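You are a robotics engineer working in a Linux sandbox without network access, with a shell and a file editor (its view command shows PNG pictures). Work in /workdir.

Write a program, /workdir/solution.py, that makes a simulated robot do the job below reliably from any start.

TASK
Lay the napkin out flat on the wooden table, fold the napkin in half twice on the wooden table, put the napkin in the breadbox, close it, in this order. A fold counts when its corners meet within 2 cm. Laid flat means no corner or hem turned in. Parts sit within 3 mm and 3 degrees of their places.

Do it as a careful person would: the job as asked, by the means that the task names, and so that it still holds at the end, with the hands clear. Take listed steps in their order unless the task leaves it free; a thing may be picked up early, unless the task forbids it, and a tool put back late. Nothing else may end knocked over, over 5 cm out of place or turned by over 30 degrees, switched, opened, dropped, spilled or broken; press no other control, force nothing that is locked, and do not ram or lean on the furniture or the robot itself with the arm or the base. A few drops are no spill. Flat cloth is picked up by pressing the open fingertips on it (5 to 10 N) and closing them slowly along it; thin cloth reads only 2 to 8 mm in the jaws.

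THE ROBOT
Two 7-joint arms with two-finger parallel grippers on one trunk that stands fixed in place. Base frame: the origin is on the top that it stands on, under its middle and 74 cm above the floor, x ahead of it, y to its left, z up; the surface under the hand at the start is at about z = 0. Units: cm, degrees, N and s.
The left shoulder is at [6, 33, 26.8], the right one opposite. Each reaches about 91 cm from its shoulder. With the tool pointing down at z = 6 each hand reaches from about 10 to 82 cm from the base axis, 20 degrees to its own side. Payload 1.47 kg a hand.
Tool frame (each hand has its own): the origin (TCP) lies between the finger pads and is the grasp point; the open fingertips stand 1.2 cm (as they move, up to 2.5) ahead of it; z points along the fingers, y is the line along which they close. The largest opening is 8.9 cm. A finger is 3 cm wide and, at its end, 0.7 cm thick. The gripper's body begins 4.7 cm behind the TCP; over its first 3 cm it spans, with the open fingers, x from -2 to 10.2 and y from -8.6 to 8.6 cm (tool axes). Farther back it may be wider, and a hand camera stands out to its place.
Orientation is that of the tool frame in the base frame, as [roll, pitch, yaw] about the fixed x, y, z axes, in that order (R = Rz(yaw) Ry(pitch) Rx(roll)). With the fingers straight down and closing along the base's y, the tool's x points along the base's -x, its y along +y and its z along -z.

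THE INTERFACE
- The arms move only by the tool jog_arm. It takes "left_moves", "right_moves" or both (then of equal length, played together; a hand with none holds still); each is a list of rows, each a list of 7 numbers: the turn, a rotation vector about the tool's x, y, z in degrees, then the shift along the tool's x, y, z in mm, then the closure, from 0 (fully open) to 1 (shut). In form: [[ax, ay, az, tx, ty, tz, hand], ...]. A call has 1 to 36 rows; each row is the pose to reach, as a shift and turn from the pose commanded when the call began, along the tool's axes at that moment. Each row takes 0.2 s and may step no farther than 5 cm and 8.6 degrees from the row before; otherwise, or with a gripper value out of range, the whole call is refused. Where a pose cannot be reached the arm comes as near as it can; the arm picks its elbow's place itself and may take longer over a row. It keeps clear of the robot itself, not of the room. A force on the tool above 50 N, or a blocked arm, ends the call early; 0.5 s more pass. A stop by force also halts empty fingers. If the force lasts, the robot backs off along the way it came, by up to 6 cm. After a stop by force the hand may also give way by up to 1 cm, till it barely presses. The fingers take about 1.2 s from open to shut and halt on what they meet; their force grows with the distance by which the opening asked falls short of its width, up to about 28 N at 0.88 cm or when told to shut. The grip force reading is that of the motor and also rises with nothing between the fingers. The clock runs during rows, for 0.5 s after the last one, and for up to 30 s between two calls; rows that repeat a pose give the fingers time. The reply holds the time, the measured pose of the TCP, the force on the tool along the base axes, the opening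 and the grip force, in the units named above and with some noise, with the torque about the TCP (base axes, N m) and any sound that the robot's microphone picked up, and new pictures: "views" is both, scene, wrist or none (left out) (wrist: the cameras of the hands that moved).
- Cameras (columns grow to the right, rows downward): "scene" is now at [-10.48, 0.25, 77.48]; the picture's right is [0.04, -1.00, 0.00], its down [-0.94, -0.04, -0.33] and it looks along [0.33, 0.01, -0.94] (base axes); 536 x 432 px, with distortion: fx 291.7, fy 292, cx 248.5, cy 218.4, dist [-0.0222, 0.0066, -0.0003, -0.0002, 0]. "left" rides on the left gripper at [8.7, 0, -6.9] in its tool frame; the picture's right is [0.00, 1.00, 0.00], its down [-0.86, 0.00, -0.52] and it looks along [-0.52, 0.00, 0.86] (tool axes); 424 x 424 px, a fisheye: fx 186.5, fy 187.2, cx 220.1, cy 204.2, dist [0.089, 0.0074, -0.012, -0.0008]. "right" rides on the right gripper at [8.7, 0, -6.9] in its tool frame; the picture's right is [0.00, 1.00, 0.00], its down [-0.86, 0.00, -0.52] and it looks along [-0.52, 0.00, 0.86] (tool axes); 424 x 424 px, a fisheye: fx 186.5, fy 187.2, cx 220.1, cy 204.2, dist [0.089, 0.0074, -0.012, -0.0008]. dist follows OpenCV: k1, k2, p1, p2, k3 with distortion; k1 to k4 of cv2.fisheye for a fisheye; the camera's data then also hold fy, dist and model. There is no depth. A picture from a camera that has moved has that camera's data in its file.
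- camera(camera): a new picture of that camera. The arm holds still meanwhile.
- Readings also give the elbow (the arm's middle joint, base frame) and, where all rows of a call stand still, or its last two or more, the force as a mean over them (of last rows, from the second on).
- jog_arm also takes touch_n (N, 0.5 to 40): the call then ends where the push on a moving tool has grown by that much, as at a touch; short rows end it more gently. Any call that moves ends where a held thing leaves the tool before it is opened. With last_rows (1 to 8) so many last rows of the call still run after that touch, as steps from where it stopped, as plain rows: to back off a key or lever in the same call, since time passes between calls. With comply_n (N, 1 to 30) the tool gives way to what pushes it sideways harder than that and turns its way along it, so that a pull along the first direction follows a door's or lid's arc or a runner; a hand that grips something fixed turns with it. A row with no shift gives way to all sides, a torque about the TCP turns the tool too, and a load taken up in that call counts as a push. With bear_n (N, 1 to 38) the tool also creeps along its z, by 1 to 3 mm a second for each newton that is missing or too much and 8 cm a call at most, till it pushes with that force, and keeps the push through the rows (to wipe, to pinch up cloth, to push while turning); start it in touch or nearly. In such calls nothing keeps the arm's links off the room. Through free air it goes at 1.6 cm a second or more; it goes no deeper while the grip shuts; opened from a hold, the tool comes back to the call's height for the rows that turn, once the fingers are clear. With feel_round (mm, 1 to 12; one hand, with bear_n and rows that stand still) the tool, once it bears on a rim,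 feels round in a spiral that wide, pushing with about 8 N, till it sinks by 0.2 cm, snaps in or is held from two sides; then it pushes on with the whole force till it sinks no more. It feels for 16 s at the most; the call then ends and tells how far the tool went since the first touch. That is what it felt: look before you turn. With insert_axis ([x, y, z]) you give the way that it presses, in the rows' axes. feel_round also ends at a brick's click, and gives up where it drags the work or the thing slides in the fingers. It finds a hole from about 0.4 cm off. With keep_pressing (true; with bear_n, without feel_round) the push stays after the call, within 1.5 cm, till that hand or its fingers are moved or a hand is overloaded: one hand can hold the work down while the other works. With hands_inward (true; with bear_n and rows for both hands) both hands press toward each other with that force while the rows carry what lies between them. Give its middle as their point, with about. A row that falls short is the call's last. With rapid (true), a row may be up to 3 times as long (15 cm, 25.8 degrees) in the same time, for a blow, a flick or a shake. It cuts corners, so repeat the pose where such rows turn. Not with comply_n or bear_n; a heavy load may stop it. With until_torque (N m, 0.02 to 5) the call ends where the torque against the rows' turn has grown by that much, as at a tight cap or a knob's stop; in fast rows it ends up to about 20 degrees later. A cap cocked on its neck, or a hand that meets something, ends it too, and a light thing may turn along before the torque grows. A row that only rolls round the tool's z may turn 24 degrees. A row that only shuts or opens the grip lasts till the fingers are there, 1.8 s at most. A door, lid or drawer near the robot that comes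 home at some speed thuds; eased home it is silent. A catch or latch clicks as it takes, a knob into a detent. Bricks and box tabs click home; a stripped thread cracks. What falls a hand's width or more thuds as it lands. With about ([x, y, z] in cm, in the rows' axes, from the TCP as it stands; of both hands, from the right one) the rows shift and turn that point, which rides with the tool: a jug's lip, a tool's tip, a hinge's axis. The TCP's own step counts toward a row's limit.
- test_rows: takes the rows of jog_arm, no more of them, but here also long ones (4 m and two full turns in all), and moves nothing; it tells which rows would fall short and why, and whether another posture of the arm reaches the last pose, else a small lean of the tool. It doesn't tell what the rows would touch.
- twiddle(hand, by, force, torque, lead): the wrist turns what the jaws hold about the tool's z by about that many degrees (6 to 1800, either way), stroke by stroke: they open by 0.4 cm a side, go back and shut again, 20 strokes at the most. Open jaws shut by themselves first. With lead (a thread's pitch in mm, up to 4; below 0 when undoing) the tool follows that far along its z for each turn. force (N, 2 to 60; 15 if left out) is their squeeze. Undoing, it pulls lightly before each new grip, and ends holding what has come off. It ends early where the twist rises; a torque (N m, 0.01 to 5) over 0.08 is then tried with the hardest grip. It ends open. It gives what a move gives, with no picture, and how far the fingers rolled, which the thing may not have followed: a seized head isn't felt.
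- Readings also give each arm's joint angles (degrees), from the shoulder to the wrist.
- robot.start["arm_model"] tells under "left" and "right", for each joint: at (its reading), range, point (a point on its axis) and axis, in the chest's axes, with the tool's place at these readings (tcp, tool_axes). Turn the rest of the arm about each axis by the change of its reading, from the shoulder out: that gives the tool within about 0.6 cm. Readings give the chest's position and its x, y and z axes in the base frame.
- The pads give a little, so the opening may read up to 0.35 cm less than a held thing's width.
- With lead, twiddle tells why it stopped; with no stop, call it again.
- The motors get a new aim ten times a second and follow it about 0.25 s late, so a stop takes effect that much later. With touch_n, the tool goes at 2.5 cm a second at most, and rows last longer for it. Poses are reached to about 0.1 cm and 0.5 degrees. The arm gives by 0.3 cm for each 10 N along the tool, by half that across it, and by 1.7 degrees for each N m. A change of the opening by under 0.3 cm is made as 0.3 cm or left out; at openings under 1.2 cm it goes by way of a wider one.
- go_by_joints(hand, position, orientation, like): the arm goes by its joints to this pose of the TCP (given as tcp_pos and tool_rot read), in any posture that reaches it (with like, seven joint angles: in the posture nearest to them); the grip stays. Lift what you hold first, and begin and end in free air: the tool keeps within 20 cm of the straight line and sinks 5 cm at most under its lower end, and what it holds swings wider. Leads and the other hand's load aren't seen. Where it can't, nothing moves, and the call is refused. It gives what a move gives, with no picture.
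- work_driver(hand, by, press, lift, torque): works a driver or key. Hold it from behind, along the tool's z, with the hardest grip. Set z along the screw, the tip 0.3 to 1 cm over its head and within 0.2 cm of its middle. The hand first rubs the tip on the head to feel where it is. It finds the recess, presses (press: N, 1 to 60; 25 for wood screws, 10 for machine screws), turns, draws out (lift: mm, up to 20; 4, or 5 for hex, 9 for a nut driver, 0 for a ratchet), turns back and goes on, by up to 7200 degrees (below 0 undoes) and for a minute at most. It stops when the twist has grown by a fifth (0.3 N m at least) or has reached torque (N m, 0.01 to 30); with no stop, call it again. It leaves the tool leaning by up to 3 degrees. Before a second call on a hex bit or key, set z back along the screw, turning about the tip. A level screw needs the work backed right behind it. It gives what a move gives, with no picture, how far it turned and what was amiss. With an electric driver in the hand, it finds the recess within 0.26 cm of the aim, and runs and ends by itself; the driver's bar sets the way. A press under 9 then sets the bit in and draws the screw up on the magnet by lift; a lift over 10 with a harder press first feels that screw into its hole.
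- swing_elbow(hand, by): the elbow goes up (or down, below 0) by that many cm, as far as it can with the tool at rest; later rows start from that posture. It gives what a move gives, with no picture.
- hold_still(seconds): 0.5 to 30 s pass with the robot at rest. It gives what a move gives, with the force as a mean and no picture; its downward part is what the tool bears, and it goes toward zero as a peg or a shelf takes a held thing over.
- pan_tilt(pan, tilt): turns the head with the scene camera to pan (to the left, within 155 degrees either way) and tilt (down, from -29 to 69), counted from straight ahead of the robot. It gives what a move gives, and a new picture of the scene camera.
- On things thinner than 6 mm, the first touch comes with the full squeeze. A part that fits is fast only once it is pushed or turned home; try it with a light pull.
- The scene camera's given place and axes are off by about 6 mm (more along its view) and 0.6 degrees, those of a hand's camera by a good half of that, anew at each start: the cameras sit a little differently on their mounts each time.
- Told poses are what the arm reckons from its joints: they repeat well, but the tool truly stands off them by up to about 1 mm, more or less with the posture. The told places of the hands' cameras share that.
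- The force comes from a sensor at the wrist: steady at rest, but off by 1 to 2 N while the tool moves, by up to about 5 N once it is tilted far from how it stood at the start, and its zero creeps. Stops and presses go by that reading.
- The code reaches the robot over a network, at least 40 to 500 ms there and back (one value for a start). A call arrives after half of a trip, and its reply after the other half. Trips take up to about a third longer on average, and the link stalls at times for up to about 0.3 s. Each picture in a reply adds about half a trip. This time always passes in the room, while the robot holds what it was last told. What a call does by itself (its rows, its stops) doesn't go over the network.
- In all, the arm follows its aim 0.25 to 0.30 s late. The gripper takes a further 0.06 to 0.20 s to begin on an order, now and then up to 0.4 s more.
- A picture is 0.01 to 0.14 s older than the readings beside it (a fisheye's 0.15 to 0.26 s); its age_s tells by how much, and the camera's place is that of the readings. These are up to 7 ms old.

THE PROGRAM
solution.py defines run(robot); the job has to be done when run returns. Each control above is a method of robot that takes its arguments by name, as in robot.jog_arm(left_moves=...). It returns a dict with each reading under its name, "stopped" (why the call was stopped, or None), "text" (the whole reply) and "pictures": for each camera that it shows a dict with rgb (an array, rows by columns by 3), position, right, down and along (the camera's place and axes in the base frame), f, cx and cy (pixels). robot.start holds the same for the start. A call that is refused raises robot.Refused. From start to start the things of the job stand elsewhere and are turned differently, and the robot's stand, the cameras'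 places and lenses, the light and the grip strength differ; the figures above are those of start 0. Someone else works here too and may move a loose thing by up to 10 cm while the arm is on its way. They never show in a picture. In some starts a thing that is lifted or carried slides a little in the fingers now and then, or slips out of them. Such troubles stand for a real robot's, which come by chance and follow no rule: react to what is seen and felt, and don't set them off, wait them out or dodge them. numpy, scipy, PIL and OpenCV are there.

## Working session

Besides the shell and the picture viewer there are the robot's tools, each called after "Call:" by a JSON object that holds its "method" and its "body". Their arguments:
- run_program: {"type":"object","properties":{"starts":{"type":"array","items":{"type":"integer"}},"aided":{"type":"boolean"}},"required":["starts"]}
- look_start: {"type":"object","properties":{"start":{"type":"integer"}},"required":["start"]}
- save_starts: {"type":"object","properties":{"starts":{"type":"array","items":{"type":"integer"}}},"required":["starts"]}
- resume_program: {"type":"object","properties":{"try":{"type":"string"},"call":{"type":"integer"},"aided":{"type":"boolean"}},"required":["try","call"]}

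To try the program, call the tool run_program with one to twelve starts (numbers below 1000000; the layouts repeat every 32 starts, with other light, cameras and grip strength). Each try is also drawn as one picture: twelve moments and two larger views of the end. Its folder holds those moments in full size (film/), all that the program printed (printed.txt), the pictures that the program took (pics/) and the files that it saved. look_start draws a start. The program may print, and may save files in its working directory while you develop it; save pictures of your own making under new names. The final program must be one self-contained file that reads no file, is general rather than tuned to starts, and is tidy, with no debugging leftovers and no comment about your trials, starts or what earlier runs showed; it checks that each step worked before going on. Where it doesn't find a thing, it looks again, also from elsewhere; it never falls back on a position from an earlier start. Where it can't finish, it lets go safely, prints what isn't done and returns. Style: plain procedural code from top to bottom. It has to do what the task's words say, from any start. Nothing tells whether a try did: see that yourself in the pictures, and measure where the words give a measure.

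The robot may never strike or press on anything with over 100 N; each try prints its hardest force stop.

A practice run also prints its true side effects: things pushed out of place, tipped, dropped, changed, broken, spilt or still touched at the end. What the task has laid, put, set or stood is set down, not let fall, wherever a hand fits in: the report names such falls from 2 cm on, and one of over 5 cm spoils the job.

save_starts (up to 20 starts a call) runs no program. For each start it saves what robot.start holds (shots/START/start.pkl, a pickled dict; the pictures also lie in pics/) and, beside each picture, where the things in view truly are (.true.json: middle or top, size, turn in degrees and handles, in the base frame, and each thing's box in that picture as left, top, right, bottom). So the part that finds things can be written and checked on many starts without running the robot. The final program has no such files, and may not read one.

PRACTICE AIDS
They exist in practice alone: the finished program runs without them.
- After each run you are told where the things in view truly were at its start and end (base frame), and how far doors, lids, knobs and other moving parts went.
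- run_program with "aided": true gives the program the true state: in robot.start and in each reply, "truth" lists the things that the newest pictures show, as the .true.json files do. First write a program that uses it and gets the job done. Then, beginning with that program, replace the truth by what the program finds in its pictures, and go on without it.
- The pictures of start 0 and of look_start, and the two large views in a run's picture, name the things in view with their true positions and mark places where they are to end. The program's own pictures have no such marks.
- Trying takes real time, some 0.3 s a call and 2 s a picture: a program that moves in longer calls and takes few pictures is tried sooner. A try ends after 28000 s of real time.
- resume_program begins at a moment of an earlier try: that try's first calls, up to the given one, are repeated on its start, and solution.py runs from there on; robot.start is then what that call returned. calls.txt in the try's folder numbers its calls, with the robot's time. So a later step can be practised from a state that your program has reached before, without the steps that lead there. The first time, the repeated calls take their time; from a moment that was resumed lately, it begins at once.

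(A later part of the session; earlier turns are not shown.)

```bash
cd /workdir; cat dev/raw.py; cat dev/flatv.py; cat /tmp/tk.py; ls runs/048_start17; grep -A3 -E "^\[u0[3-9]|^\[u10" runs/048_start17/log.txt | grep -v "hem?" | cut -c1-260
```

```text
exec(open('/workdir/dev/tools.py').read())
import sys
# raw.py out cols crop(x0,y0,x1,y1) scale files...
out,cols,crop,scale=sys.argv[1],int(sys.argv[2]),[int(a) for a in sys.argv[3].split(',')],float(sys.argv[4])
ims=[]
for f in sys.argv[5:]:
    d=pickle.load(open(f,'rb')); im=d['pic']['rgb'][crop[1]:crop[3],crop[0]:crop[2]]
    im=cv2.resize(im,None,fx=scale,fy=scale,interpolation=cv2.INTER_CUBIC)
    t=(d['truth'] or {}).get('napkin')
    if t:
        u,v,ok=project(d['pic'],t['own_corners'])
        for a,b in zip(u,v): cv2.circle(im,(int((a-crop[0])*scale),int((b-crop[1])*scale)),4,(0,0,255),1)
    cv2.putText(im,f.split('/')[-2].split('_')[-1]+' '+f.split('/')[-1][:-4],(3,14),0,0.5,(0,255,255),1); ims.append(im)
save(out,grid(ims,cols))
exec(open('/workdir/dev/tools.py').read())
import sys
ims=[]
for f in sys.argv[2:]:
    d=pickle.load(open(f,'rb')); S.update(d.get('S',{})); v=top_view(d['pic'],0.1); m=cloth_mask(v); o=outline(m); c=(o.max(0)+o.min(0))/2
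    k=d['truth']['napkin']['own_corners']
    a=to_px(c+20).astype(int); sc=3.6
    im=cv2.resize(np.clip(v['rgb'],0,255).astype(np.uint8)[a[1]:a[1]+200,a[0]:a[0]+200],None,fx=sc,fy=sc,interpolation=cv2.INTER_CUBIC)
    px=lambda p:tuple(((to_px(p)-a+0.5)*sc-0.5).round().astype(int).tolist())
    for p in o[::2]: cv2.circle(im,px(p),0,(0,0,0),-1)
    for i in range(4): cv2.line(im,px(k[i][:2]),px(k[i-1][:2]),(0,0,255),1)
    ims.append(im)
save(sys.argv[1],grid(ims,2))
import sys,re,ast,numpy as np
for d in sys.argv[1:]:
    print('==',d)
    L=open(d+'/log.txt').read().split('\n')
    k=None
    for i,l in enumerate(L):
        if l.startswith('[u') and 'napkin' in L[i+1]:
            k=np.array(ast.literal_eval(L[i+1].split('napkin ')[1].split(']]')[0]+']]')); op=L[i+1].split(']]')[1].split()[0]; tag=l.split(']')[0]
        if 'rect' in l and k is not None:
            sh=l.split('short')[1].split('area')[0]; ar=l.split('area')[1].split()[0]
            s=np.linalg.norm(k-np.roll(k,-1,0),axis=1)
            c=k[:,:2].mean(0)
            pos=[('F' if p[0]>c[0] else 'N')+('L' if p[1]>c[1] else 'R') for p in k]
            print(tag,op,ar,' '.join(f"{j}{pos[j]}" for j in range(4)),'s',s.round(1),'z',k[:,2],'sh',sh)
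            k=None
        if l.startswith('->') or 'TROUBLE' in l: print('      ',l[:28])
calls.txt
film
film.png
k004_mount.pkl
k005_mount.pkl
k007_zone.pkl
k009_zone.pkl
k012_u01.pkl
k025_u02.pkl
k043_u03.pkl
k061_u04.pkl
k080_u05.pkl
k096_u06.pkl
k115_u07.pkl
k132_u08.pkl
k147_u09.pkl
k163_u10.pkl
k179_again.pkl
log.txt
pics
printed.txt
solution.py
[u03] call=43 t=101.6 real=540
     napkin [[56.0, 44.5, 0.1], [24.5, 39.8, 0.1], [23.8, 9.6, 0.5], [56.0, 10.0, 0.1]] 0.95 1.6 apart [30.2 31.8 32.2 34.5 43.4 47.5]
   rect {45: [55.8, 44.6], 135: [21.9, 42.6], -135: [23.7, 8.9], -45: [56.2, 10.5]} yaw 3 sides [34.  33.8 32.6 34.2] short [0.2 1.9 0.7 0.3] area 1114 dent 1.6
--
[u04] call=61 t=148.0 real=704
     napkin [[58.7, 8.6, 0.1], [57.7, 42.7, 0.1], [24.8, 40.7, 0.1], [24.3, 8.4, 0.1]] 0.96 1.3 apart [32.3 33.  34.1 34.4 46.7 47.9]
   rect {45: [57.8, 42.6], 135: [25.3, 41.7], -135: [24.5, 8.3], -45: [58.7, 8.6]} yaw 1 sides [32.4 33.4 34.2 34.1] short [0.5 0.9 0.4 0.4] area 1130 dent 1.1
--
[u05] call=80 t=193.6 real=859
     napkin [[58.8, 9.3, 0.1], [56.6, 43.3, 0.1], [25.7, 38.8, 0.1], [24.7, 8.8, 0.1]] 0.94 1.6 apart [30.  31.2 34.1 34.1 44.3 47. ]
   rect {45: [56.6, 43.4], 135: [25.3, 41.0], -135: [25.3, 7.9], -45: [58.9, 9.5]} yaw 4 sides [31.4 33.1 33.7 33.9] short [0.5 1.3 0.9 0.4] area 1101 dent 1.7
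--
[u06] call=96 t=234.0 real=1015
     napkin [[57.9, 9.8, 0.1], [55.4, 43.9, 0.1], [23.8, 37.8, 0.1], [23.6, 8.3, 0.1]] 0.95 1.6 apart [29.5 32.2 34.2 34.3 44.1 47.7]
   rect {45: [55.5, 43.9], 135: [23.6, 41.0], -135: [23.7, 8.3], -45: [58.1, 9.9]} yaw 4 sides [32.  32.7 34.5 34.1] short [0.4 0.7 0.3 0.4] area 1120 dent 1.7
--
[u07] call=115 t=278.4 real=1209
     napkin [[58.5, 10.0, 0.1], [55.5, 44.0, 0.1], [23.3, 37.6, 0.1], [24.2, 8.5, 0.1]] 0.94 1.8 apart [29.1 32.8 34.1 34.3 44.7 47.3]
   rect {45: [55.4, 44.2], 135: [24.2, 41.1], -135: [24.4, 7.9], -45: [58.4, 10.1]} yaw 5 sides [31.3 33.2 34.1 34.2] short [0.5 0.3 0.4 0.4] area 1108 dent 1.6
--
[u08] call=132 t=319.8 real=1350
     napkin [[58.5, 9.4, 0.1], [55.8, 43.4, 0.1], [24.1, 37.1, 0.2], [24.1, 8.0, 0.1]] 0.94 1.9 apart [29.1 32.3 34.1 34.4 44.2 47.5]
   rect {45: [55.8, 43.6], 135: [25.0, 41.2], -135: [24.3, 7.5], -45: [58.4, 9.4]} yaw 4 sides [30.9 33.7 34.1 34.2] short [0.5 0.8 0.5 0.3] area 1104 dent 1.6
--
[u09] call=147 t=360.4 real=1476
     napkin [[59.1, 7.4, 0.1], [58.2, 41.4, 0.1], [27.6, 41.7, 0.1], [24.8, 10.7, 0.1]] 0.93 1.7 apart [30.6 31.1 34.  34.5 45.4 46.6]
   rect {45: [58.2, 41.8], 135: [27.7, 43.3], -135: [24.7, 10.1], -45: [58.4, 7.5]} yaw -3 sides [30.6 33.4 33.8 34.3] short [ 0.8  0.   0.7 -0.3] area 1087 dent 0.9
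--
[u10] call=163 t=401.0 real=1627
     napkin [[58.7, 10.9, 0.1], [55.0, 44.8, 0.1], [24.4, 37.2, 0.1], [24.1, 8.2, 0.1]] 0.93 1.8 apart [29.  31.5 34.1 34.7 43.2 47.9]
   rect {45: [54.6, 45.0], 135: [24.4, 41.9], -135: [24.6, 7.8], -45: [58.3, 11.1]} yaw 6 sides [30.3 34.  33.8 34.1] short [0.4 1.5 0.3 0.1] area 1085 dent 1.3
```

```bash
cd /workdir; python dev/raw.py /tmp/a.png 3 70,20,370,320 1.5 runs/048_start17/k0{43,61,80,96}_u*.pkl runs/048_start17/k1{15,32,47,63}_u*.pkl
```

```text
(no output)
```

View /tmp/a.png

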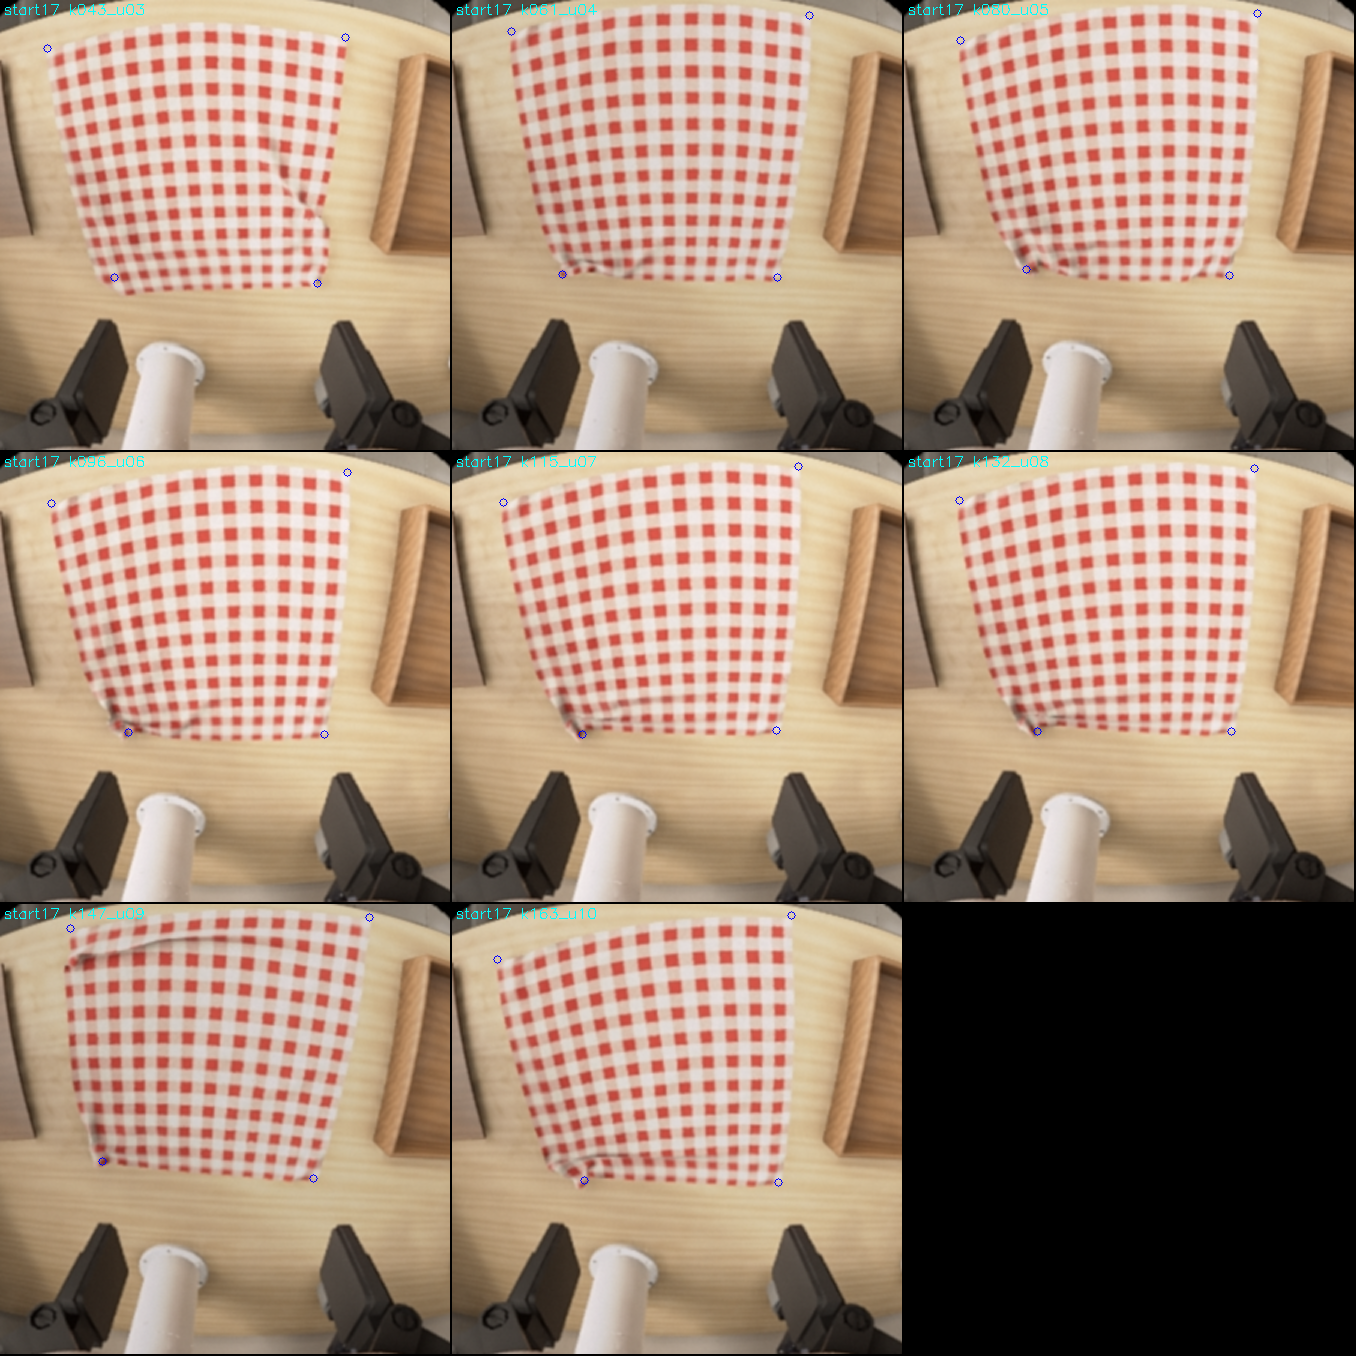

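```bash
cd /workdir; sed -n '/^\[u04/,/^\[u07/p' runs/048_start17/log.txt | grep -v "hem?" | cut -c1-200; python dev/flatv.py /tmp/a.png runs/048_start17/k061_u04.pkl runs/048_start17/k080_u05.pkl runs/048_start17/k115_u07.pkl runs/048_start17/k163_u10.pkl
```

```text
[u04] call=61 t=148.0 real=704
     napkin [[58.7, 8.6, 0.1], [57.7, 42.7, 0.1], [24.8, 40.7, 0.1], [24.3, 8.4, 0.1]] 0.96 1.3 apart [32.3 33.  34.1 34.4 46.7 47.9]
   rect {45: [57.8, 42.6], 135: [25.3, 41.7], -135: [24.5, 8.3], -45: [58.7, 8.6]} yaw 1 sides [32.4 33.4 34.2 34.1] short [0.5 0.9 0.4 0.4] area 1130 dent 1.1
-> open [] {'left': (array([25.5804495 , 41.44798346]), 130.99842409894796), 'right': (array([24.4984613 ,  8.26935573]), 230.99842409894796)}
     press left 0.17 z 2.54 right -0.97 z 2.55
     press left -0.06 z 2.54 right 0.76 z 2.52
     press left -0.15 z 2.54 right -0.82 z 2.52
     press left -0.05 z 2.54 right 0.67 z 2.54
     press left -0.06 z 2.54 right -0.18 z 2.54
[pinch] call=71 t=169.3 real=761
     left [28.7 38.   2.6 41.   0.7  1.2] force=[-3.0, 1.6, 12.7] moment=[-0.02, -0.01, 0.0] grip_width=0.2 elbow=[1.9, 33.61, 56.3]
     right [ 27.5  12.1   2.6 -39.2   0.3  -0.1] force=[-1.4, -1.5, 8.7] moment=[-0.06, 0.0, -0.01] grip_width=0.2 elbow=[13.71, -18.02, 51.29]
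[down] call=74 t=181.9 real=829
     left [28.1 37.4  3.  40.2  0.8  0.3] force=[0.4, -0.1, 0.9] moment=[-0.03, -0.01, 0.0] grip_width=0.2 elbow=[0.51, 32.91, 56.0]
     right [ 28.   11.8   3.2 -40.2   0.1   0.2] force=[0.2, -0.2, -0.1] moment=[0.05, 0.02, 0.0] grip_width=0.2 elbow=[13.18, -18.09, 51.6]
[unpinched] call=76 t=186.7 real=847
     left [26.6 39.3  2.5 40.2  0.9  0.9] force=[-0.2, -0.5, 2.5] moment=[-0.1, -0.07, 0.0] grip_width=4.95 elbow=[-0.01, 32.7, 55.88]
     right [ 26.6  10.    2.4 -40.3  -0.2  -0.1] force=[0.2, 0.2, 0.1] moment=[-0.03, 0.02, -0.01] grip_width=4.92 elbow=[12.6, -18.99, 52.21]
[u05] call=80 t=193.6 real=859
     napkin [[58.8, 9.3, 0.1], [56.6, 43.3, 0.1], [25.7, 38.8, 0.1], [24.7, 8.8, 0.1]] 0.94 1.6 apart [30.  31.2 34.1 34.1 44.3 47. ]
   rect {45: [56.6, 43.4], 135: [25.3, 41.0], -135: [25.3, 7.9], -45: [58.9, 9.5]} yaw 4 sides [31.4 33.1 33.7 33.9] short [0.5 1.3 0.9 0.4] area 1101 dent 1.7
-> open [] {'left': (array([25.84368402, 40.52461498]), 133.74241618620306), 'right': (array([25.46310817,  8.10603499]), 233.74241618620306)}
     press left -1.27 z 2.51 right -0.37 z 2.51
     press left -0.13 z 2.49 right -0.38 z 2.51
[pinch] call=87 t=210.1 real=901
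     left [29.4 37.2  2.6 44.2 -0.3  1.3] force=[0.1, -0.4, 6.0] moment=[-0.05, -0.14, -0.01] grip_width=0.25 elbow=[2.39, 33.0, 56.4]
     right [ 28.3  12.1   2.6 -36.   -0.2   0.1] force=[-1.1, -0.5, 6.5] moment=[0.04, 0.08, 0.0] grip_width=0.2 elbow=[13.31, -17.59, 51.2]
   SHORT right 0.6331950864350109 [ 47.5  12.4  35.  -39.7  -3.4  -3.7] [ 47.6  12.2  34.4 -40.   -3.2  -3.2] ["left joints allow a turn about the tool's z of: [210.0, -140.0]", "right joints allow a 
[down] call=90 t=222.2 real=977
     left [27.9 37.6  3.2 40.7  1.   0.2] force=[-0.2, 0.2, 0.0] moment=[-0.04, -0.05, 0.01] grip_width=0.25 elbow=[0.01, 32.4, 56.02]
     right [ 28.1  12.7   3.  -39.7  -0.1  -0.1] force=[0.3, 0.1, 0.2] moment=[0.01, 0.02, -0.01] grip_width=0.2 elbow=[12.88, -17.4, 51.2]
[unpinched] call=92 t=227.0 real=1001
     left [26.5 39.4  2.4 40.6  1.   0.1] force=[-0.8, -0.8, 4.6] moment=[-0.07, -0.16, -0.02] grip_width=4.95 elbow=[-0.0, 32.1, 56.01]
     right [ 26.6  11.    2.4 -39.9  -0.2   0.1] force=[0.4, 0.3, 0.7] moment=[-0.01, 0.04, -0.01] grip_width=4.92 elbow=[12.3, -18.24, 51.89]
[u06] call=96 t=234.0 real=1015
     napkin [[57.9, 9.8, 0.1], [55.4, 43.9, 0.1], [23.8, 37.8, 0.1], [23.6, 8.3, 0.1]] 0.95 1.6 apart [29.5 32.2 34.2 34.3 44.1 47.7]
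   rect {45: [55.5, 43.9], 135: [23.6, 41.0], -135: [23.7, 8.3], -45: [58.1, 9.9]} yaw 4 sides [32.  32.7 34.5 34.1] short [0.4 0.7 0.3 0.4] area 1120 dent 1.7
-> open [] {'left': (array([23.7331002 , 40.91370597]), 133.85560643293678), 'right': (array([23.653522  ,  8.33351966]), 233.85560643293678)}
     press left 0.02 z 2.58 right -0.51 z 2.54
     press left -1.37 z 2.60 right 0.47 z 2.55
     press left 1.23 z 2.60 right -0.57 z 2.55
     press left -1.38 z 2.63 right 0.47 z 2.54
     press left 2.01 z 2.61 right -0.81 z 2.55
[pinch] call=106 t=254.3 real=1081
     left [27.1 37.6  2.6 44.2  3.1  5. ] force=[-1.9, 2.1, 8.8] moment=[0.01, -0.15, 0.04] grip_width=0.25 elbow=[1.01, 32.99, 56.18]
     right [ 26.4  12.2   2.6 -36.3  -0.1  -0.2] force=[-0.9, -1.3, 7.0] moment=[-0.04, 0.08, -0.01] grip_width=0.2 elbow=[12.49, -17.7, 51.47]
   SHORT right 0.6131723898660411 [ 47.5  12.3  35.  -40.2  -3.4  -3.7] [ 47.5  12.3  34.4 -40.   -2.9  -3.2] ["left joints allow a turn about the tool's z of: [210.0, -140.0]", "right joints allow a 
[down] call=109 t=266.7 real=1174
     left [28.1 37.7  3.1 40.3  1.2  0.3] force=[-0.4, 0.3, 0.0] moment=[-0.05, -0.08, 0.02] grip_width=0.25 elbow=[0.51, 32.21, 56.01]
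     right [ 28.   12.5   3.1 -40.2   0.2   0.1] force=[0.2, -0.1, 0.0] moment=[0.05, 0.0, -0.01] grip_width=0.2 elbow=[12.6, -17.41, 51.29]
[unpinched] call=111 t=271.4 real=1195
     left [26.6 39.4  2.4 40.2  0.8  0.5] force=[-0.8, 0.0, 5.2] moment=[-0.19, -0.2, 0.0] grip_width=4.92 elbow=[0.31, 32.09, 55.99]
     right [ 26.5  10.8   2.4 -40.   -0.1  -0.1] force=[1.0, 0.4, 3.8] moment=[-0.04, 0.05, 0.0] grip_width=4.95 elbow=[12.1, -18.29, 51.92]
[u07] call=115 t=278.4 real=1209
```

View /tmp/a.png

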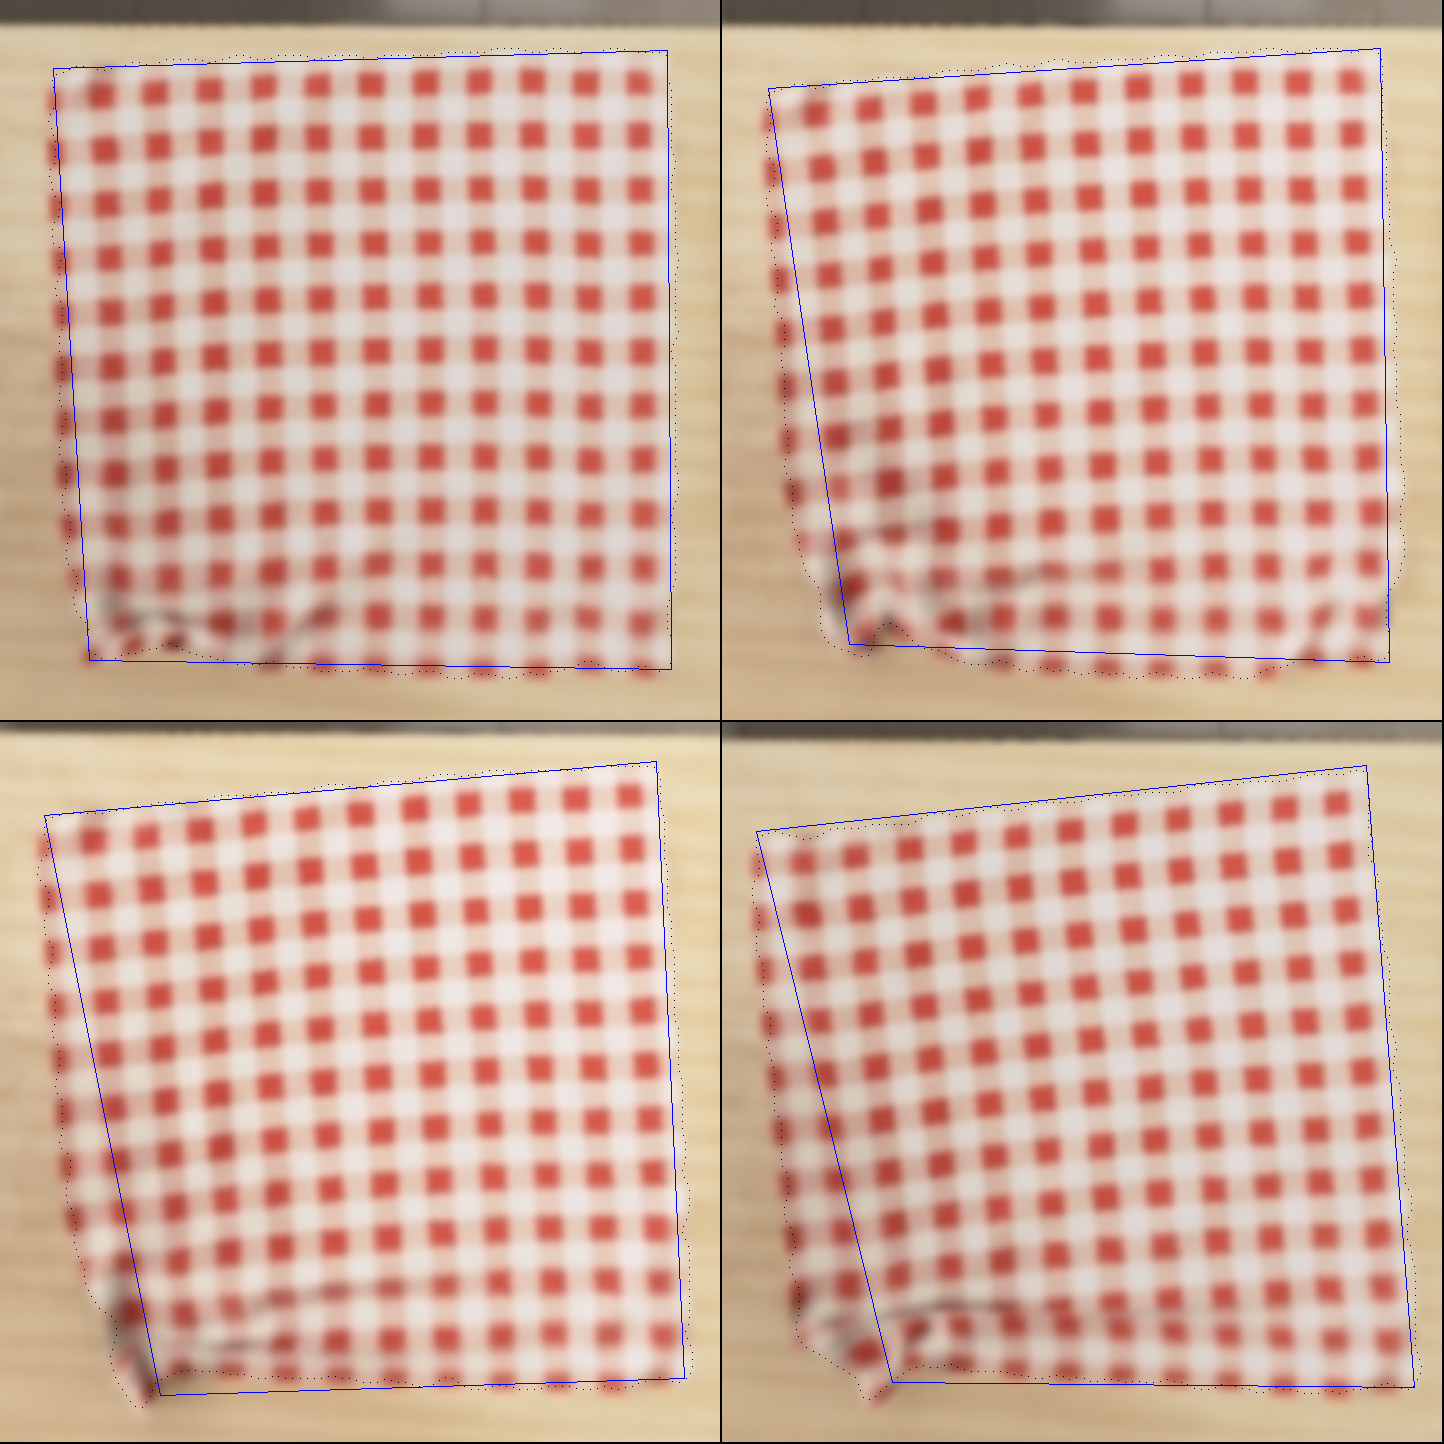

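```bash
cd /workdir/dev; ls -t | head -80 | tr '\n' ' '; echo; for f in main_v*.py; do echo $f: $(grep -oE "^def \w+" $f | cut -c5- | tr '\n' ' '); done | cut -c1-700; ls ../runs | tr '\n' ' '
```

```text
mock6.py main.py vbox.py res.py mock5.py r14.py main_v6.py r13.py r12.py corner.py r11.py r10.py r9.py r8.py r7.py e1.py r6.py flatv.py r5.py mock4.py mkres.py main_v5.py brief.sh mock3.py mock.py pol.py base.py base_v4.py main_v4.py t_edge.py edit.py x.py mock2.py r1.py main_v3.py vis.py tip.py main_v2.py r4.py r2.py r3.py vbox_v1.py base_v1.py main_v1.py t_sq.py stg.py build.sh tools.py e9.py e8.py e7.py e6.py e5.py hems.py raw.py e4.py stages.py e3.py e2.py mont.py 
main_v1.py: at off width picture go rise park_right zone update_things look survey_table over find_napkin surface can_pinch hold pinch carry let_go smooth recover cam_for drape trail stretch abreast together spread fan corner_near rectangle lies_flat best_hem best_fan best_tip lay_flat turn_over fold_once take_far_end fold_again stow run
main_v2.py: at off width picture go rise park_right zone update_things look survey_table over find_napkin surface can_pinch hold reach_down pinch carry let_go stroke smooth recover cam_for drape abreast together span spread corner_near rectangle lies_open lies_well best_hem best_tip press_out lay_flat find_again turn_over fold_once take_far_end fold_again stow measure take_lid push_lid_aside close_box run
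main_v3.py: at off width picture go rise park_right zone update_things look survey_table over find_napkin surface can_pinch hold reach_down pinch carry let_go unpinch stroke smooth recover cam_for drape abreast together span spread corner_near rectangle lies_open lies_well best_hem best_tip press_out lay_flat find_again take_side fold fold_once fold_again stow measure take_lid push_lid_aside close_box run
main_v4.py: at off width picture go rise park_right zone update_things look survey_table over find_napkin surface can_pinch hold reach_down pinch outward peek carry let_go unpinch stroke smooth recover cam_for lift drape trail side_corner open_from abreast together span middle spread corner_near rectangle lies_open lies_well best_hem best_tip press_out lay_flat find_again take_side fold folded fold_once fold_again stow measure take_lid push_lid_aside close_box run
main_v5.py: at off width picture go rise park_right zone update_things look survey_table over find_napkin surface can_pinch hold reach_down press pinch outward peek carry let_go unpinch stroke recover cam_for lift draw_in drape abreast together span middle spread corner_near rectangle lies_open lies_well assign best_hem long_way best_tip press_out take lay_flat find_again take_side fold folded fold_once fold_again stow measure take_lid push_lid_aside close_box pairs run
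main_v6.py: at off width picture go rise park_right zone update_things look survey_table over find_napkin surface can_pinch hold reach_down press pinch outward peek carry let_go unpinch stroke recover cam_for lift draw_in drape abreast together span middle spread corner_near rectangle lies_open lies_well assign best_hem long_way best_tip press_out take lay_flat folded over_middle close_on take_middle held_line leave fold_once fold_again stow measure take_lid push_lid_aside close_box pairs run
002_start1 004_start1 005_start0 005_start17 005_start5 005_start8 006_start0 006_start1 006_start17 006_start18 006_start2 006_start3 006_start5 006_start8 007_start8 008_start18 009_start8 010_start8 011_start8 012_start8 013_start0 013_start1 013_start13 013_start16 013_start22 013_start25 013_start28 013_start29 013_start4 013_start5 013_start7 013_start9 014_start0 014_start2 014_start8 014_start9 015_start0 016_start0 017_start0 018_start0 019_start0 020_start0 021_start0 022_start0 023_start0 024_start0 025_start0 026_start0 027_start0 028_start0 029_start0 030_start0 030_start17 030_start2 030_start5 030_start8 030_start9 031_start0 032_start0 033_start0 034_start0 034_start17 034_start2 034_start5 034_start8 034_start9 035_start0 035_start1 035_start28 035_start5 035_start8 035_start9 036_start0 037_start0 038_start0 039_start0 040_start0 041_start0 042_start0 043_start0 044_start8 045_start8 046_start8 047_start0 048_start1 048_start10 048_start17 048_start28 048_start3 048_start5 
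```

```bash
cd /workdir; sed -n '/^DONE 1/,/^DONE 0/p' runs/048_start1/log.txt | cut -c1-220; ls runs/048_start1 | tr '\n' ' '
```

```text
DONE 1
   spots {'left': array([40.55242529, 39.92386057]), 'right': array([41.5240656 ,  9.54823378])} 91.8
     press left -0.01 z 2.34 right 0.28 z 2.35
[ridge] call=163 t=354.0 real=1171
     left [40.8 40.   2.6 92.  -0.3 -0.2] force=[-1.0, -1.2, 9.2] moment=[0.09, -0.01, 0.02] grip_width=0.2 elbow=[13.1, 34.42, 55.71]
     right [41.7  9.9  2.6 92.  -0.3 -0.2] force=[-0.9, -0.3, 7.8] moment=[-0.02, 0.09, 0.01] grip_width=0.24 elbow=[18.11, -16.8, 48.7]
  == Ap call 164 w 0.2 0.24 k0 [56.   7.9  0.1] rel0 [[-0.3, 34.2, 0.0], [-29.5, 33.8, 0.5], [-28.6, -0.6, 0.0]] top 1.8 max 44.9
   SHORT right 0.774562395561336 [62.6  2.7 20.  90.3 -2.5 -1.6] [62.6  2.3 19.3 89.9 -2.2 -1.6] ["left joints allow a turn about the tool's z of: [300.0, -90.0]", "right joints allow a turn about the tool's z of: [250.0
  == Ah call 166 w 0.2 0.24 k0 [61.8 -0.3  2.7] rel0 [[-1.2, 33.2, -1.1], [-2.5, 33.8, -0.9], [-0.4, 0.2, 0.0]] top 18.4 max 33.9
  == Ad call 168 w 0.2 0.24 k0 [56.7 -0.2  0.1] rel0 [[1.4, 34.0, 0.0], [0.1, 34.8, 0.0], [-0.4, 0.2, 0.0]] top 2.4 max 34.8
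[Aend] call=174 t=374.7 real=1263
     napkin [[56.7, -0.2, 0.1], [58.1, 33.8, 0.1], [56.8, 34.6, 0.1], [56.3, 0.0, 0.1]] 0.5 1.7 apart [ 0.4  1.5 33.8 34.  34.6 34.8]
   rect {45: [58.1, 34.6], 135: [41.0, 34.6], -135: [41.1, 0.4], -45: [57.4, -0.0]} yaw 0 sides [17.1 34.2 16.2 34.6] short [0.6 0.2 0.2 0.5] area 573 dent 0.6
DONE 2
   spots {'left': array([56.05218121, 17.27734898]), 'right': array([42.78321139, 17.46094641])} -0.8
     press left -0.14 z 2.46 right 0.71 z 2.33
     press left -0.05 z 2.47 right 0.36 z 2.30
[ridge] call=182 t=390.9 real=1314
     left [56.1 17.   2.8 -1.1  7.4  0.1] force=[0.8, -1.4, 7.7] moment=[-0.06, -0.08, 0.0] grip_width=2.87 elbow=[25.21, 27.99, 49.0]
     right [ 43.   17.8   2.6 178.8  -0.1  -0.2] force=[0.4, 0.3, 9.0] moment=[-0.02, 0.08, -0.01] grip_width=2.92 elbow=[20.71, -13.71, 44.0]
   SHORT left 0.6217716622683933 [56.1 17.   3.7 -1.1  7.4  0.1] [55.9 17.2  3.1 -0.5  8.4 -0.3] ["left joints allow a turn about the tool's z of: [230.0, -180.0]", "right joints allow a turn about the tool's z of: [330.
   SHORT right 0.8830628516702527 [ 43.   17.8   3.5 178.8  -0.1  -0.2] [ 42.7  17.5   2.8 178.9  -0.1   0.3] ["left joints allow a turn about the tool's z of: [230.0, -180.0]", "right joints allow a turn about the tool'
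     press left -0.03 z 1.52 right 0.08 z 1.42
  == Bg call 186 w 8.93 8.72 k0 [56.3  1.1  0.1] rel0 [[1.5, 31.6, 0.0], [0.5, 32.2, 0.0], [-0.5, 0.3, 0.0]] top 2.8 max 32.2
[ridge] call=187 t=404.5 real=1386
     left [56.1 17.2  2.8 -0.6  7.8 -0.1] force=[0.1, 0.8, 7.9] moment=[0.08, -0.12, 0.01] grip_width=1.24 elbow=[25.21, 28.1, 49.0]
     right [ 43.   17.6   2.7 178.9  -0.2   0.1] force=[1.3, -0.5, 7.1] moment=[-0.01, 0.01, 0.0] grip_width=0.77 elbow=[20.81, -13.78, 44.1]
  == Bp call 188 w 1.24 0.77 k0 [56.7  4.7  0.1] rel0 [[1.5, 24.3, 0.0], [0.6, 25.0, 0.0], [-0.6, 0.3, 0.0]] top 4.3 max 25.0
   SHORT right 0.685406025744305 [ 36.5  23.4  16.5 180.8   0.    0. ] [ 36.4  23.3  15.8 180.9   0.2   0.1] ["left joints allow a turn about the tool's z of: [190.0, -160.0]", "right joints allow a turn about the tool's
  == Bh call 190 w 1.24 0.27 k0 [50.1 22.4  0.4] rel0 [[0.9, 0.8, 1.3], [-0.3, 0.6, 0.0], [-1.0, 0.1, -0.1]] top 17.5 max 2.5
  == Bd call 192 w 1.24 0.27 k0 [50.  19.3  0.3] rel0 [[0.3, 0.3, -0.2], [-0.4, 1.0, -0.2], [-1.3, 0.5, -0.1]] top 5.1 max 1.6
[Bend] call=199 t=423.3 real=1478
     napkin [[47.2, 18.2, 0.3], [47.3, 18.6, 0.1], [46.1, 18.9, 0.1], [45.6, 18.4, 0.1]] 0.26 3.0 apart [0.5 0.7 1.2 1.3 1.6 1.7]
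   rect {45: [47.3, 19.4], 135: [29.6, 14.9], -135: [34.3, -1.9], -45: [51.8, 2.9]} yaw 15 sides [18.2 17.4 18.2 17.1] short [0.8 0.2 0.6 0. ] area 313 dent 0.7
DONE 3
[short] call=208 t=441.9 real=1504
     left [50.2  2.3  7.2 15.2  9.8 -4.7] force=[0.3, -0.1, 0.2] moment=[-0.01, 0.04, -0.01] grip_width=2.45 elbow=[25.11, 25.89, 48.5]
     right [ 36.1  -1.6   7.7 195.2   1.7  -6.6] force=[0.3, -0.1, 0.8] moment=[-0.03, 0.03, 0.01] grip_width=2.4 elbow=[12.2, -27.29, 55.4]
   TROUBLE: a hand could not get down to the napkin
[again] call=214 t=452.2 real=1520
     napkin [[47.2, 18.2, 0.3], [47.3, 18.6, 0.1], [46.1, 18.9, 0.1], [45.6, 18.4, 0.1]] 0.26 3.0 apart [0.5 0.7 1.2 1.3 1.6 1.7]
   rect {45: [47.1, 19.5], 135: [29.9, 14.9], -135: [34.6, -2.1], -45: [51.8, 2.8]} yaw 15 sides [17.8 17.7 17.9 17.3] short [0.9 0.7 0.5 0.1] area 308 dent 0.7
DONE 0
calls.txt film film.png k004_mount.pkl k005_mount.pkl k007_zone.pkl k009_zone.pkl k012_u01.pkl k025_u02.pkl k045_u03.pkl k062_u04.pkl k064_c135.pkl k066_c45.pkl k068_c-45.pkl k070_c-135.pkl k081_u05.pkl k083_c136.pkl k091_c136.pkl k093_c46.pkl k095_c-44.pkl k098_c-134.pkl k109_u06.pkl k111_c135.pkl k118_c135.pkl k120_c45.pkl k122_c-45.pkl k125_c-135.pkl k141_u07.pkl k143_c136.pkl k150_c136.pkl k152_c46.pkl k154_c-44.pkl k156_c-134.pkl k164_Ap.pkl k166_Ah.pkl k168_Ad.pkl k174_Aend.pkl k186_Bg.pkl k188_Bp.pkl k190_Bh.pkl k192_Bd.pkl k199_Bend.pkl k201_c45.pkl k203_c135.pkl k214_again.pkl k216_u09.pkl k227_u10.pkl k239_again.pkl log.txt pics printed.txt solution.py 
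```

```bash
cd /workdir/dev; sed -n '/^def take_side/,/^def stow/p' main_v5.py; cd ../runs; for d in 03[1-9]_* 04[0-3]_*; do echo "$d: $(grep -A1 -E '^\[(A|B|C|f|fold|once|again|F)[^]]*\]' $d/log.txt | grep -E '^\[|apart' | sed -E 's/call=.*//; s/napkin \[\[.*\]\]//' | tr '\n' ' ' | cut -c1-330)"; done
```

```text
def take_side(r, way, skew, inward=0.0, **kw):
    """Pinches the two corners on the side that faces this way, each askew by so much."""
    side = -1 if way == 180 else 1
    tips = {}
    for h, s in SIDES:
        corner, out = wrap(way + 45 * s * side), way + s * side * skew + r["yaw"]
        tip = r["corners"][corner] - unit(corner + r["yaw"]) * max(0, r["short"][corner] - 0.6) - s * inward * unit(r["yaw"] + 90)
        tips[h] = (tip, out, out - 90 * s if skew > 40 else out + 90 * s * side)
    pinch(tips, **kw)


def fold(tag, way, hem, inset=BITE - 0.2):
    """Hangs the napkin from the side that the hands hold, lays its lower half down backwards from the place hem, and brings the upper half forward onto it."""
    (mid, line, gap), ahead = span(), unit(way)
    cams = {h: S[h][3] for h in HANDS}
    outs = {h: outward(h) + wrap(way + 90 - line) for h in HANDS}
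    stage = lambda xy, z, to: abreast(xy, z, to, gap - 0.2, {h: cams[h] + wrap(to - line) for h in HANDS})
    lay = lambda back, z: stage(hem - back * ahead, z, way + 90)
    behind = unit(line + 90)
    carry(together(stage(mid + 2 * behind, 10, line), stage(mid + 8 * behind, 26, line), stage((mid + hem) / 2 + 4 * behind, 36, (line + way + 90) / 2), lay(-4, 36), lay(-4, 36), lay(-4, 36)), 2.5)
    show("hang", *HANDS); peek(tag + "h")
    carry(together(*[lay(*p) for p in ((-3.5, 34), (-1.5, 32), (2, 30.3), (8, 28), (15, 21.3), (21.5, 14.5), (21.5, 14.5))]), 2)
    show("back", *HANDS)
    corners = {h: way + 45 * s for h, s in SIDES}
    targets = find_again(tag, {h: hem + unit(way + 90) * (s * gap / 2 + inset * unit(outs[h] - way)[1]) for h, s in SIDES}, corners)

    def end(back, z):
        p = {h: targets[h] - unit(outs[h]) * inset for h in HANDS}
        to = angle(p["left"] - p["right"])
        return stage((p["left"] + p["right"]) / 2 + unit(to + 90) * back, z, to)

    carry(together(end(12, 15), end(5, 9), end(5, 9)), 2)
    targets = find_again(tag, targets, corners)
    carry(together(end(1, 5.2), end(0, 3.6), end(0, 3.6)), 2)
    show("down", *HANDS); peek(tag + "d")


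def folded(tag, xy, z):
    return rectangle(outline(cloth_mask(look(tag, xy, z))))


def fold_once(r):
    take_side(r, 0, S["skew"]); peek("Ap")
    hem = np.array([S["edge"] - 20.5, zone()[0] + 6])
    fold("A", -90, hem)
    unpinch(HANDS)
    return folded("Aend", hem + [3, 8], 22)


def fold_again(r):
    ridge, tail, inset = ((3.6, -0.5, 1.4), (3.2, 0.8, 2.6))[S["mode2"]]
    take_side(r, 0, 10, 1.2, ridge=ridge, tail=tail, step=0.2 * (tail < 0)); peek("Bp")
    hem = np.array([S["edge"] - 5.5, zone()[0] + 16])
    fold("B", 0, hem, inset)
    let_go(HANDS, 2.5); peek("Bo")
    move({h: shifted(h, dz=9) for h in HANDS}, 2.5)
    return folded("Bend", hem - [12, 0], 18)


def stow(r):
031_start0: 
032_start0: 
033_start0: [Aend]        0.49 2.2 apart [ 3.8  5.  29.5 30.3 33.4 33.8] [Bend]        0.28 5.7 apart [ 5.6  8.  10.5 13.1 13.3 14.6] 
034_start0: 
034_start17: 
034_start2: 
034_start5: 
034_start8: 
034_start9: 
035_start0: [Aend]        0.49 1.5 apart [ 0.6  2.  32.1 32.7 33.8 34.4] 
035_start1: [Aend]        0.51 0.8 apart [ 0.6  2.9 31.7 32.2 33.6 34.1] [Bend]        0.24 3.6 apart [ 2.8  5.8  6.8  8.  11.2 13.5] 
035_start28: 
035_start5: 
035_start8: 
035_start9: 
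036_start0: [Aend]        0.5 1.1 apart [ 1.4  1.4 32.9 34.2 34.3 35.6] [Bend]        0.26 1.9 apart [0.9 0.9 1.6 2.1 2.3 2.7] 
037_start0: [Aend]        0.5 1.5 apart [ 1.9  2.3 33.1 34.2 34.2 35.3] 
038_start0: [Aend]        0.5 1.4 apart [ 1.9  2.2 32.5 34.2 34.4 36.1] [Bend]        0.25 2.8 apart [2.9 4.4 4.8 6.6 8.7 9.9] 
039_start0: [Aend]        0.51 1.1 apart [ 0.9  0.9 33.4 34.3 34.3 35.2] 
040_start0: [Aend]        0.51 1.1 apart [ 0.9  0.9 33.4 34.3 34.3 35.2] 
041_start0: [Aend]        0.51 1.1 apart [ 0.9  0.9 33.4 34.3 34.3 35.2] [Bend]        0.29 2.2 apart [0.8 2.7 2.9 5.5 6.9 7.6] 
042_start0: [Aend]        0.51 1.1 apart [ 0.9  0.9 33.4 34.3 34.3 35.2] [Bend]        0.26 2.2 apart [0.2 0.3 0.5 1.2 1.3 1.6] 
043_start0: [Aend]        0.51 1.1 apart [ 0.9  0.9 33.4 34.3 34.3 35.2] [Bend]        0.26 2.1 apart [1.  1.6 2.5 4.6 5.4 6.9] [Co]  
```

```bash
cd /workdir; for s in 5 28; do grep -B3 -A14 '^DONE 1' runs/048_start$s/log.txt | cut -c1-200 | grep -v SHORT; done;  grep -B2 '^DONE 1' runs/048_start1/log.txt; grep -B3 -A12 'spots' runs/047_start0/log.txt | head -16 | cut -c1-200
```

```text
     left [19.9 46.3  2.6 46.6  7.   5.1] force=[0.0, 0.4, 0.5] moment=[-0.06, 0.0, 0.02] grip_width=5.96 elbow=[-4.08, 34.69, 54.68]
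   close {135: [18.3, 47.9], 45: [52.2, 48.7], -45: [53.5, 14.9], -135: [19.4, 13.8]} short [0.49 0.37 0.24 0.17] diag [47.34 47.55]
     napkin [[53.3, 15.0, 0.1], [19.3, 13.8, 0.2], [18.3, 47.8, 0.3], [52.2, 48.6, 0.1]] 0.98 0.7 apart [33.6 33.9 34.  34.  47.9 48. ]
DONE 1
   spots {'left': array([35.31733077, 46.61100918]), 'right': array([36.37020407, 16.06575286])} 92.0
     press left 0.53 z 2.39 right 0.44 z 2.37
     press left 0.27 z 2.36 right -0.01 z 2.37
[ridge] call=151 t=326.9 real=1267
     left [35.6 46.7  2.6 92.1  0.  -0.4] force=[0.3, -0.2, 8.0] moment=[-0.01, -0.04, 0.02] grip_width=0.64 elbow=[10.49, 35.11, 56.2]
     right [36.6 16.3  2.6 91.9  0.2 -0.4] force=[0.6, 0.7, 7.9] moment=[-0.01, -0.12, -0.01] grip_width=0.2 elbow=[16.91, -14.39, 47.3]
  == Ap call 152 w 0.64 0.2 k0 [50.9 14.5  0.1] rel0 [[-29.5, -0.4, 0.1], [-30.2, 33.8, 0.2], [-0.9, 34.2, 0.0]] top 2.1 max 45.3
  == Ah call 154 w 0.2 0.2 k0 [56.5 -4.3  2.7] rel0 [[-0.5, 1.2, -1.4], [0.7, 35.0, -0.2], [1.0, 33.9, 0.0]] top 18.4 max 35.0
  == Ad call 156 w 0.24 0.2 k0 [51.8 -4.4  0.1] rel0 [[1.2, 0.9, 0.0], [-0.1, 35.2, 0.0], [-0.3, 34.2, 0.2]] top 2.6 max 35.2
[Aend] call=162 t=347.1 real=1351
     napkin [[51.8, -4.3, 0.1], [53.0, -3.5, 0.1], [51.7, 30.8, 0.1], [51.3, 29.8, 0.3]] 0.51 2.1 apart [ 1.1  1.4 33.3 34.1 34.3 35.1]
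   rect {45: [52.2, 30.6], 135: [35.6, 30.2], -135: [36.2, -4.5], -45: [53.1, -4.5]} yaw 1 sides [16.6 34.7 16.9 35.2] short [0.5 0.3 0.5 0.9] area 582 dent 0.6
DONE 2
     left [23.9 40.9  2.5 48.5  5.4  3.9] force=[0.4, 0.5, 0.0] moment=[-0.08, 0.06, 0.03] grip_width=6.03 elbow=[-1.49, 33.91, 55.61]
   close {135: [22.4, 42.1], 45: [55.4, 44.3], -45: [57.8, 10.6], -135: [24.2, 8.4]} short [ 0.5   0.27  0.04 -0.08] diag [47.31 46.87]
     napkin [[21.7, 41.0, 0.6], [23.7, 8.1, 0.1], [57.9, 10.1, 0.3], [55.7, 43.9, 0.3]] 0.97 0.7 apart [33.  33.9 34.1 34.3 47.6 48. ]
DONE 1
   spots {'left': array([38.9745115 , 41.52792748]), 'right': array([40.88748523, 11.21617026])} 93.6
     press left 1.11 z 2.38 right 0.47 z 2.43
     press left -0.01 z 2.38 right -0.05 z 2.42
[ridge] call=152 t=335.8 real=1401
     left [39.3 41.5  2.6 93.4  0.2 -0.1] force=[0.7, -1.4, 8.1] moment=[0.02, -0.01, 0.02] grip_width=0.78 elbow=[12.2, 34.71, 55.9]
     right [41.1 11.4  2.7 93.5  0.1 -0.3] force=[1.2, -0.3, 8.0] moment=[-0.07, -0.03, 0.01] grip_width=0.78 elbow=[17.89, -15.99, 48.19]
  == Ap call 153 w 0.78 0.78 k0 [25.  42.7  0.7] rel0 [[0.3, -33.8, -0.6], [30.5, -33.0, -0.5], [28.9, 1.0, -0.4]] top 1.4 max 45.0
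  == Ah call 155 w 0.22 0.18 k0 [60.3 36.   1.9] rel0 [[1.5, -33.2, -1.1], [2.0, -34.8, 0.4], [1.7, -0.9, 0.3]] top 17.9 max 34.9
  == Ad call 157 w 0.22 0.18 k0 [56.6 36.6  0.1] rel0 [[1.1, -34.1, 0.0], [-0.4, -35.4, 0.4], [-0.1, -1.3, 0.4]] top 2.1 max 35.4
[Aend] call=163 t=357.9 real=1496
     napkin [[56.6, 36.5, 0.1], [57.7, 2.5, 0.1], [56.2, 1.2, 0.5], [56.1, 35.3, 0.5]] 0.5 2.3 apart [ 1.4  2.  32.8 34.  34.1 35.3]
   rect {45: [56.9, 36.7], 135: [40.1, 36.3], -135: [40.6, 1.7], -45: [57.7, 1.7]} yaw 1 sides [16.8 34.6 17.  35. ] short [ 0.5 -0.1  1.   1.2] area 588 dent 1.1
DONE 2
   close {135: [23.5, 41.3], 45: [57.5, 42.0], -45: [58.3, 8.3], -135: [24.9, 7.4]} short [0.45 0.33 0.49 0.19] diag [47.02 47.02]
     napkin [[58.1, 8.4, 0.1], [57.6, 42.0, 0.1], [23.6, 41.2, 0.9], [24.9, 7.3, 0.1]] 0.98 0.9 apart [33.2 33.6 33.9 34.  47.6 47.7]
DONE 1
   rect {45: [53.8, 48.9], 135: [19.6, 49.3], -135: [19.6, 15.2], -45: [53.5, 15.2]} yaw 0 sides [34.2 34.1 33.9 33.7] short [ 0.5  0.7 -0.2  0.6] area 1155 dent 0.5
   close {135: [20.0, 49.2], 45: [53.8, 49.0], -45: [53.7, 15.2], -135: [20.0, 15.2]} short [ 0.52  0.22  0.7  -0.19] diag [47.83 47.84]
     napkin [[19.6, 14.7, 0.1], [19.8, 48.8, 0.1], [54.1, 49.3, 0.1], [53.5, 15.6, 0.3]] 1.0 0.7 apart [33.7 33.9 34.1 34.3 47.3 48.9]
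   spots {'left': array([36.8964206 , 47.42094683]), 'right': array([36.83215764, 16.89999623])} 89.9
     press left 0.77 z 2.39 right 0.51 z 2.39
     press left 0.31 z 2.38 right 0.00 z 2.39
[ridge] call=18 t=460.7 real=101
     left [37.1 47.6  2.6 90.4  0.6 -0.1] force=[0.3, 0.0, 7.2] moment=[-0.04, -0.18, 0.02] grip_width=0.2 elbow=[11.89, 35.8, 55.89]
     right [37.  17.   2.6 90.1  0.1 -0.1] force=[-0.4, 0.3, 7.4] moment=[0.05, -0.04, 0.02] grip_width=0.2 elbow=[20.61, -16.11, 46.48]
  == Ap call 19 w 0.2 0.2 k0 [22.1 14.8  0.1] rel0 [[0.2, 34.4, 0.0], [29.5, 35.1, 0.0], [29.2, 0.9, 0.2]] top 1.5 max 45.9
   SHORT right 0.7708168835445506 [57.4  2.5 20.  90.3  0.   0. ] [57.2  2.1 19.3 89.7  0.2  0.3] ["left joints allow a turn about the tool's z of: [270.0, -80.0]", "right joints allow a turn about th
  == Ah call 21 w 0.2 0.2 k0 [56.3  0.4  1. ] rel0 [[0.6, 33.9, 0.4], [0.6, 34.8, 0.3], [2.0, 0.9, 0.5]] top 18.4 max 34.8
  == Ad call 23 w 0.2 0.2 k0 [52.5  0.4  0.1] rel0 [[0.2, 34.2, 0.0], [0.4, 35.1, 0.0], [0.0, 0.9, 0.1]] top 2.3 max 35.1
[Aend] call=29 t=483.7 real=230
     napkin [[52.6, 0.4, 0.1], [52.7, 34.6, 0.1], [53.0, 35.4, 0.1], [52.5, 1.3, 0.2]] 0.5 1.3 apart [ 0.9  0.9 33.3 34.1 34.2 35. ]
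   rect {45: [53.1, 34.8], 135: [36.1, 34.8], -135: [35.9, 1.1], -45: [52.8, 0.7]} yaw -1 sides [17.  33.8 16.9 34.1] short [ 0.5 -0.1 -0.2  0.3] area 576 dent 0.6
```

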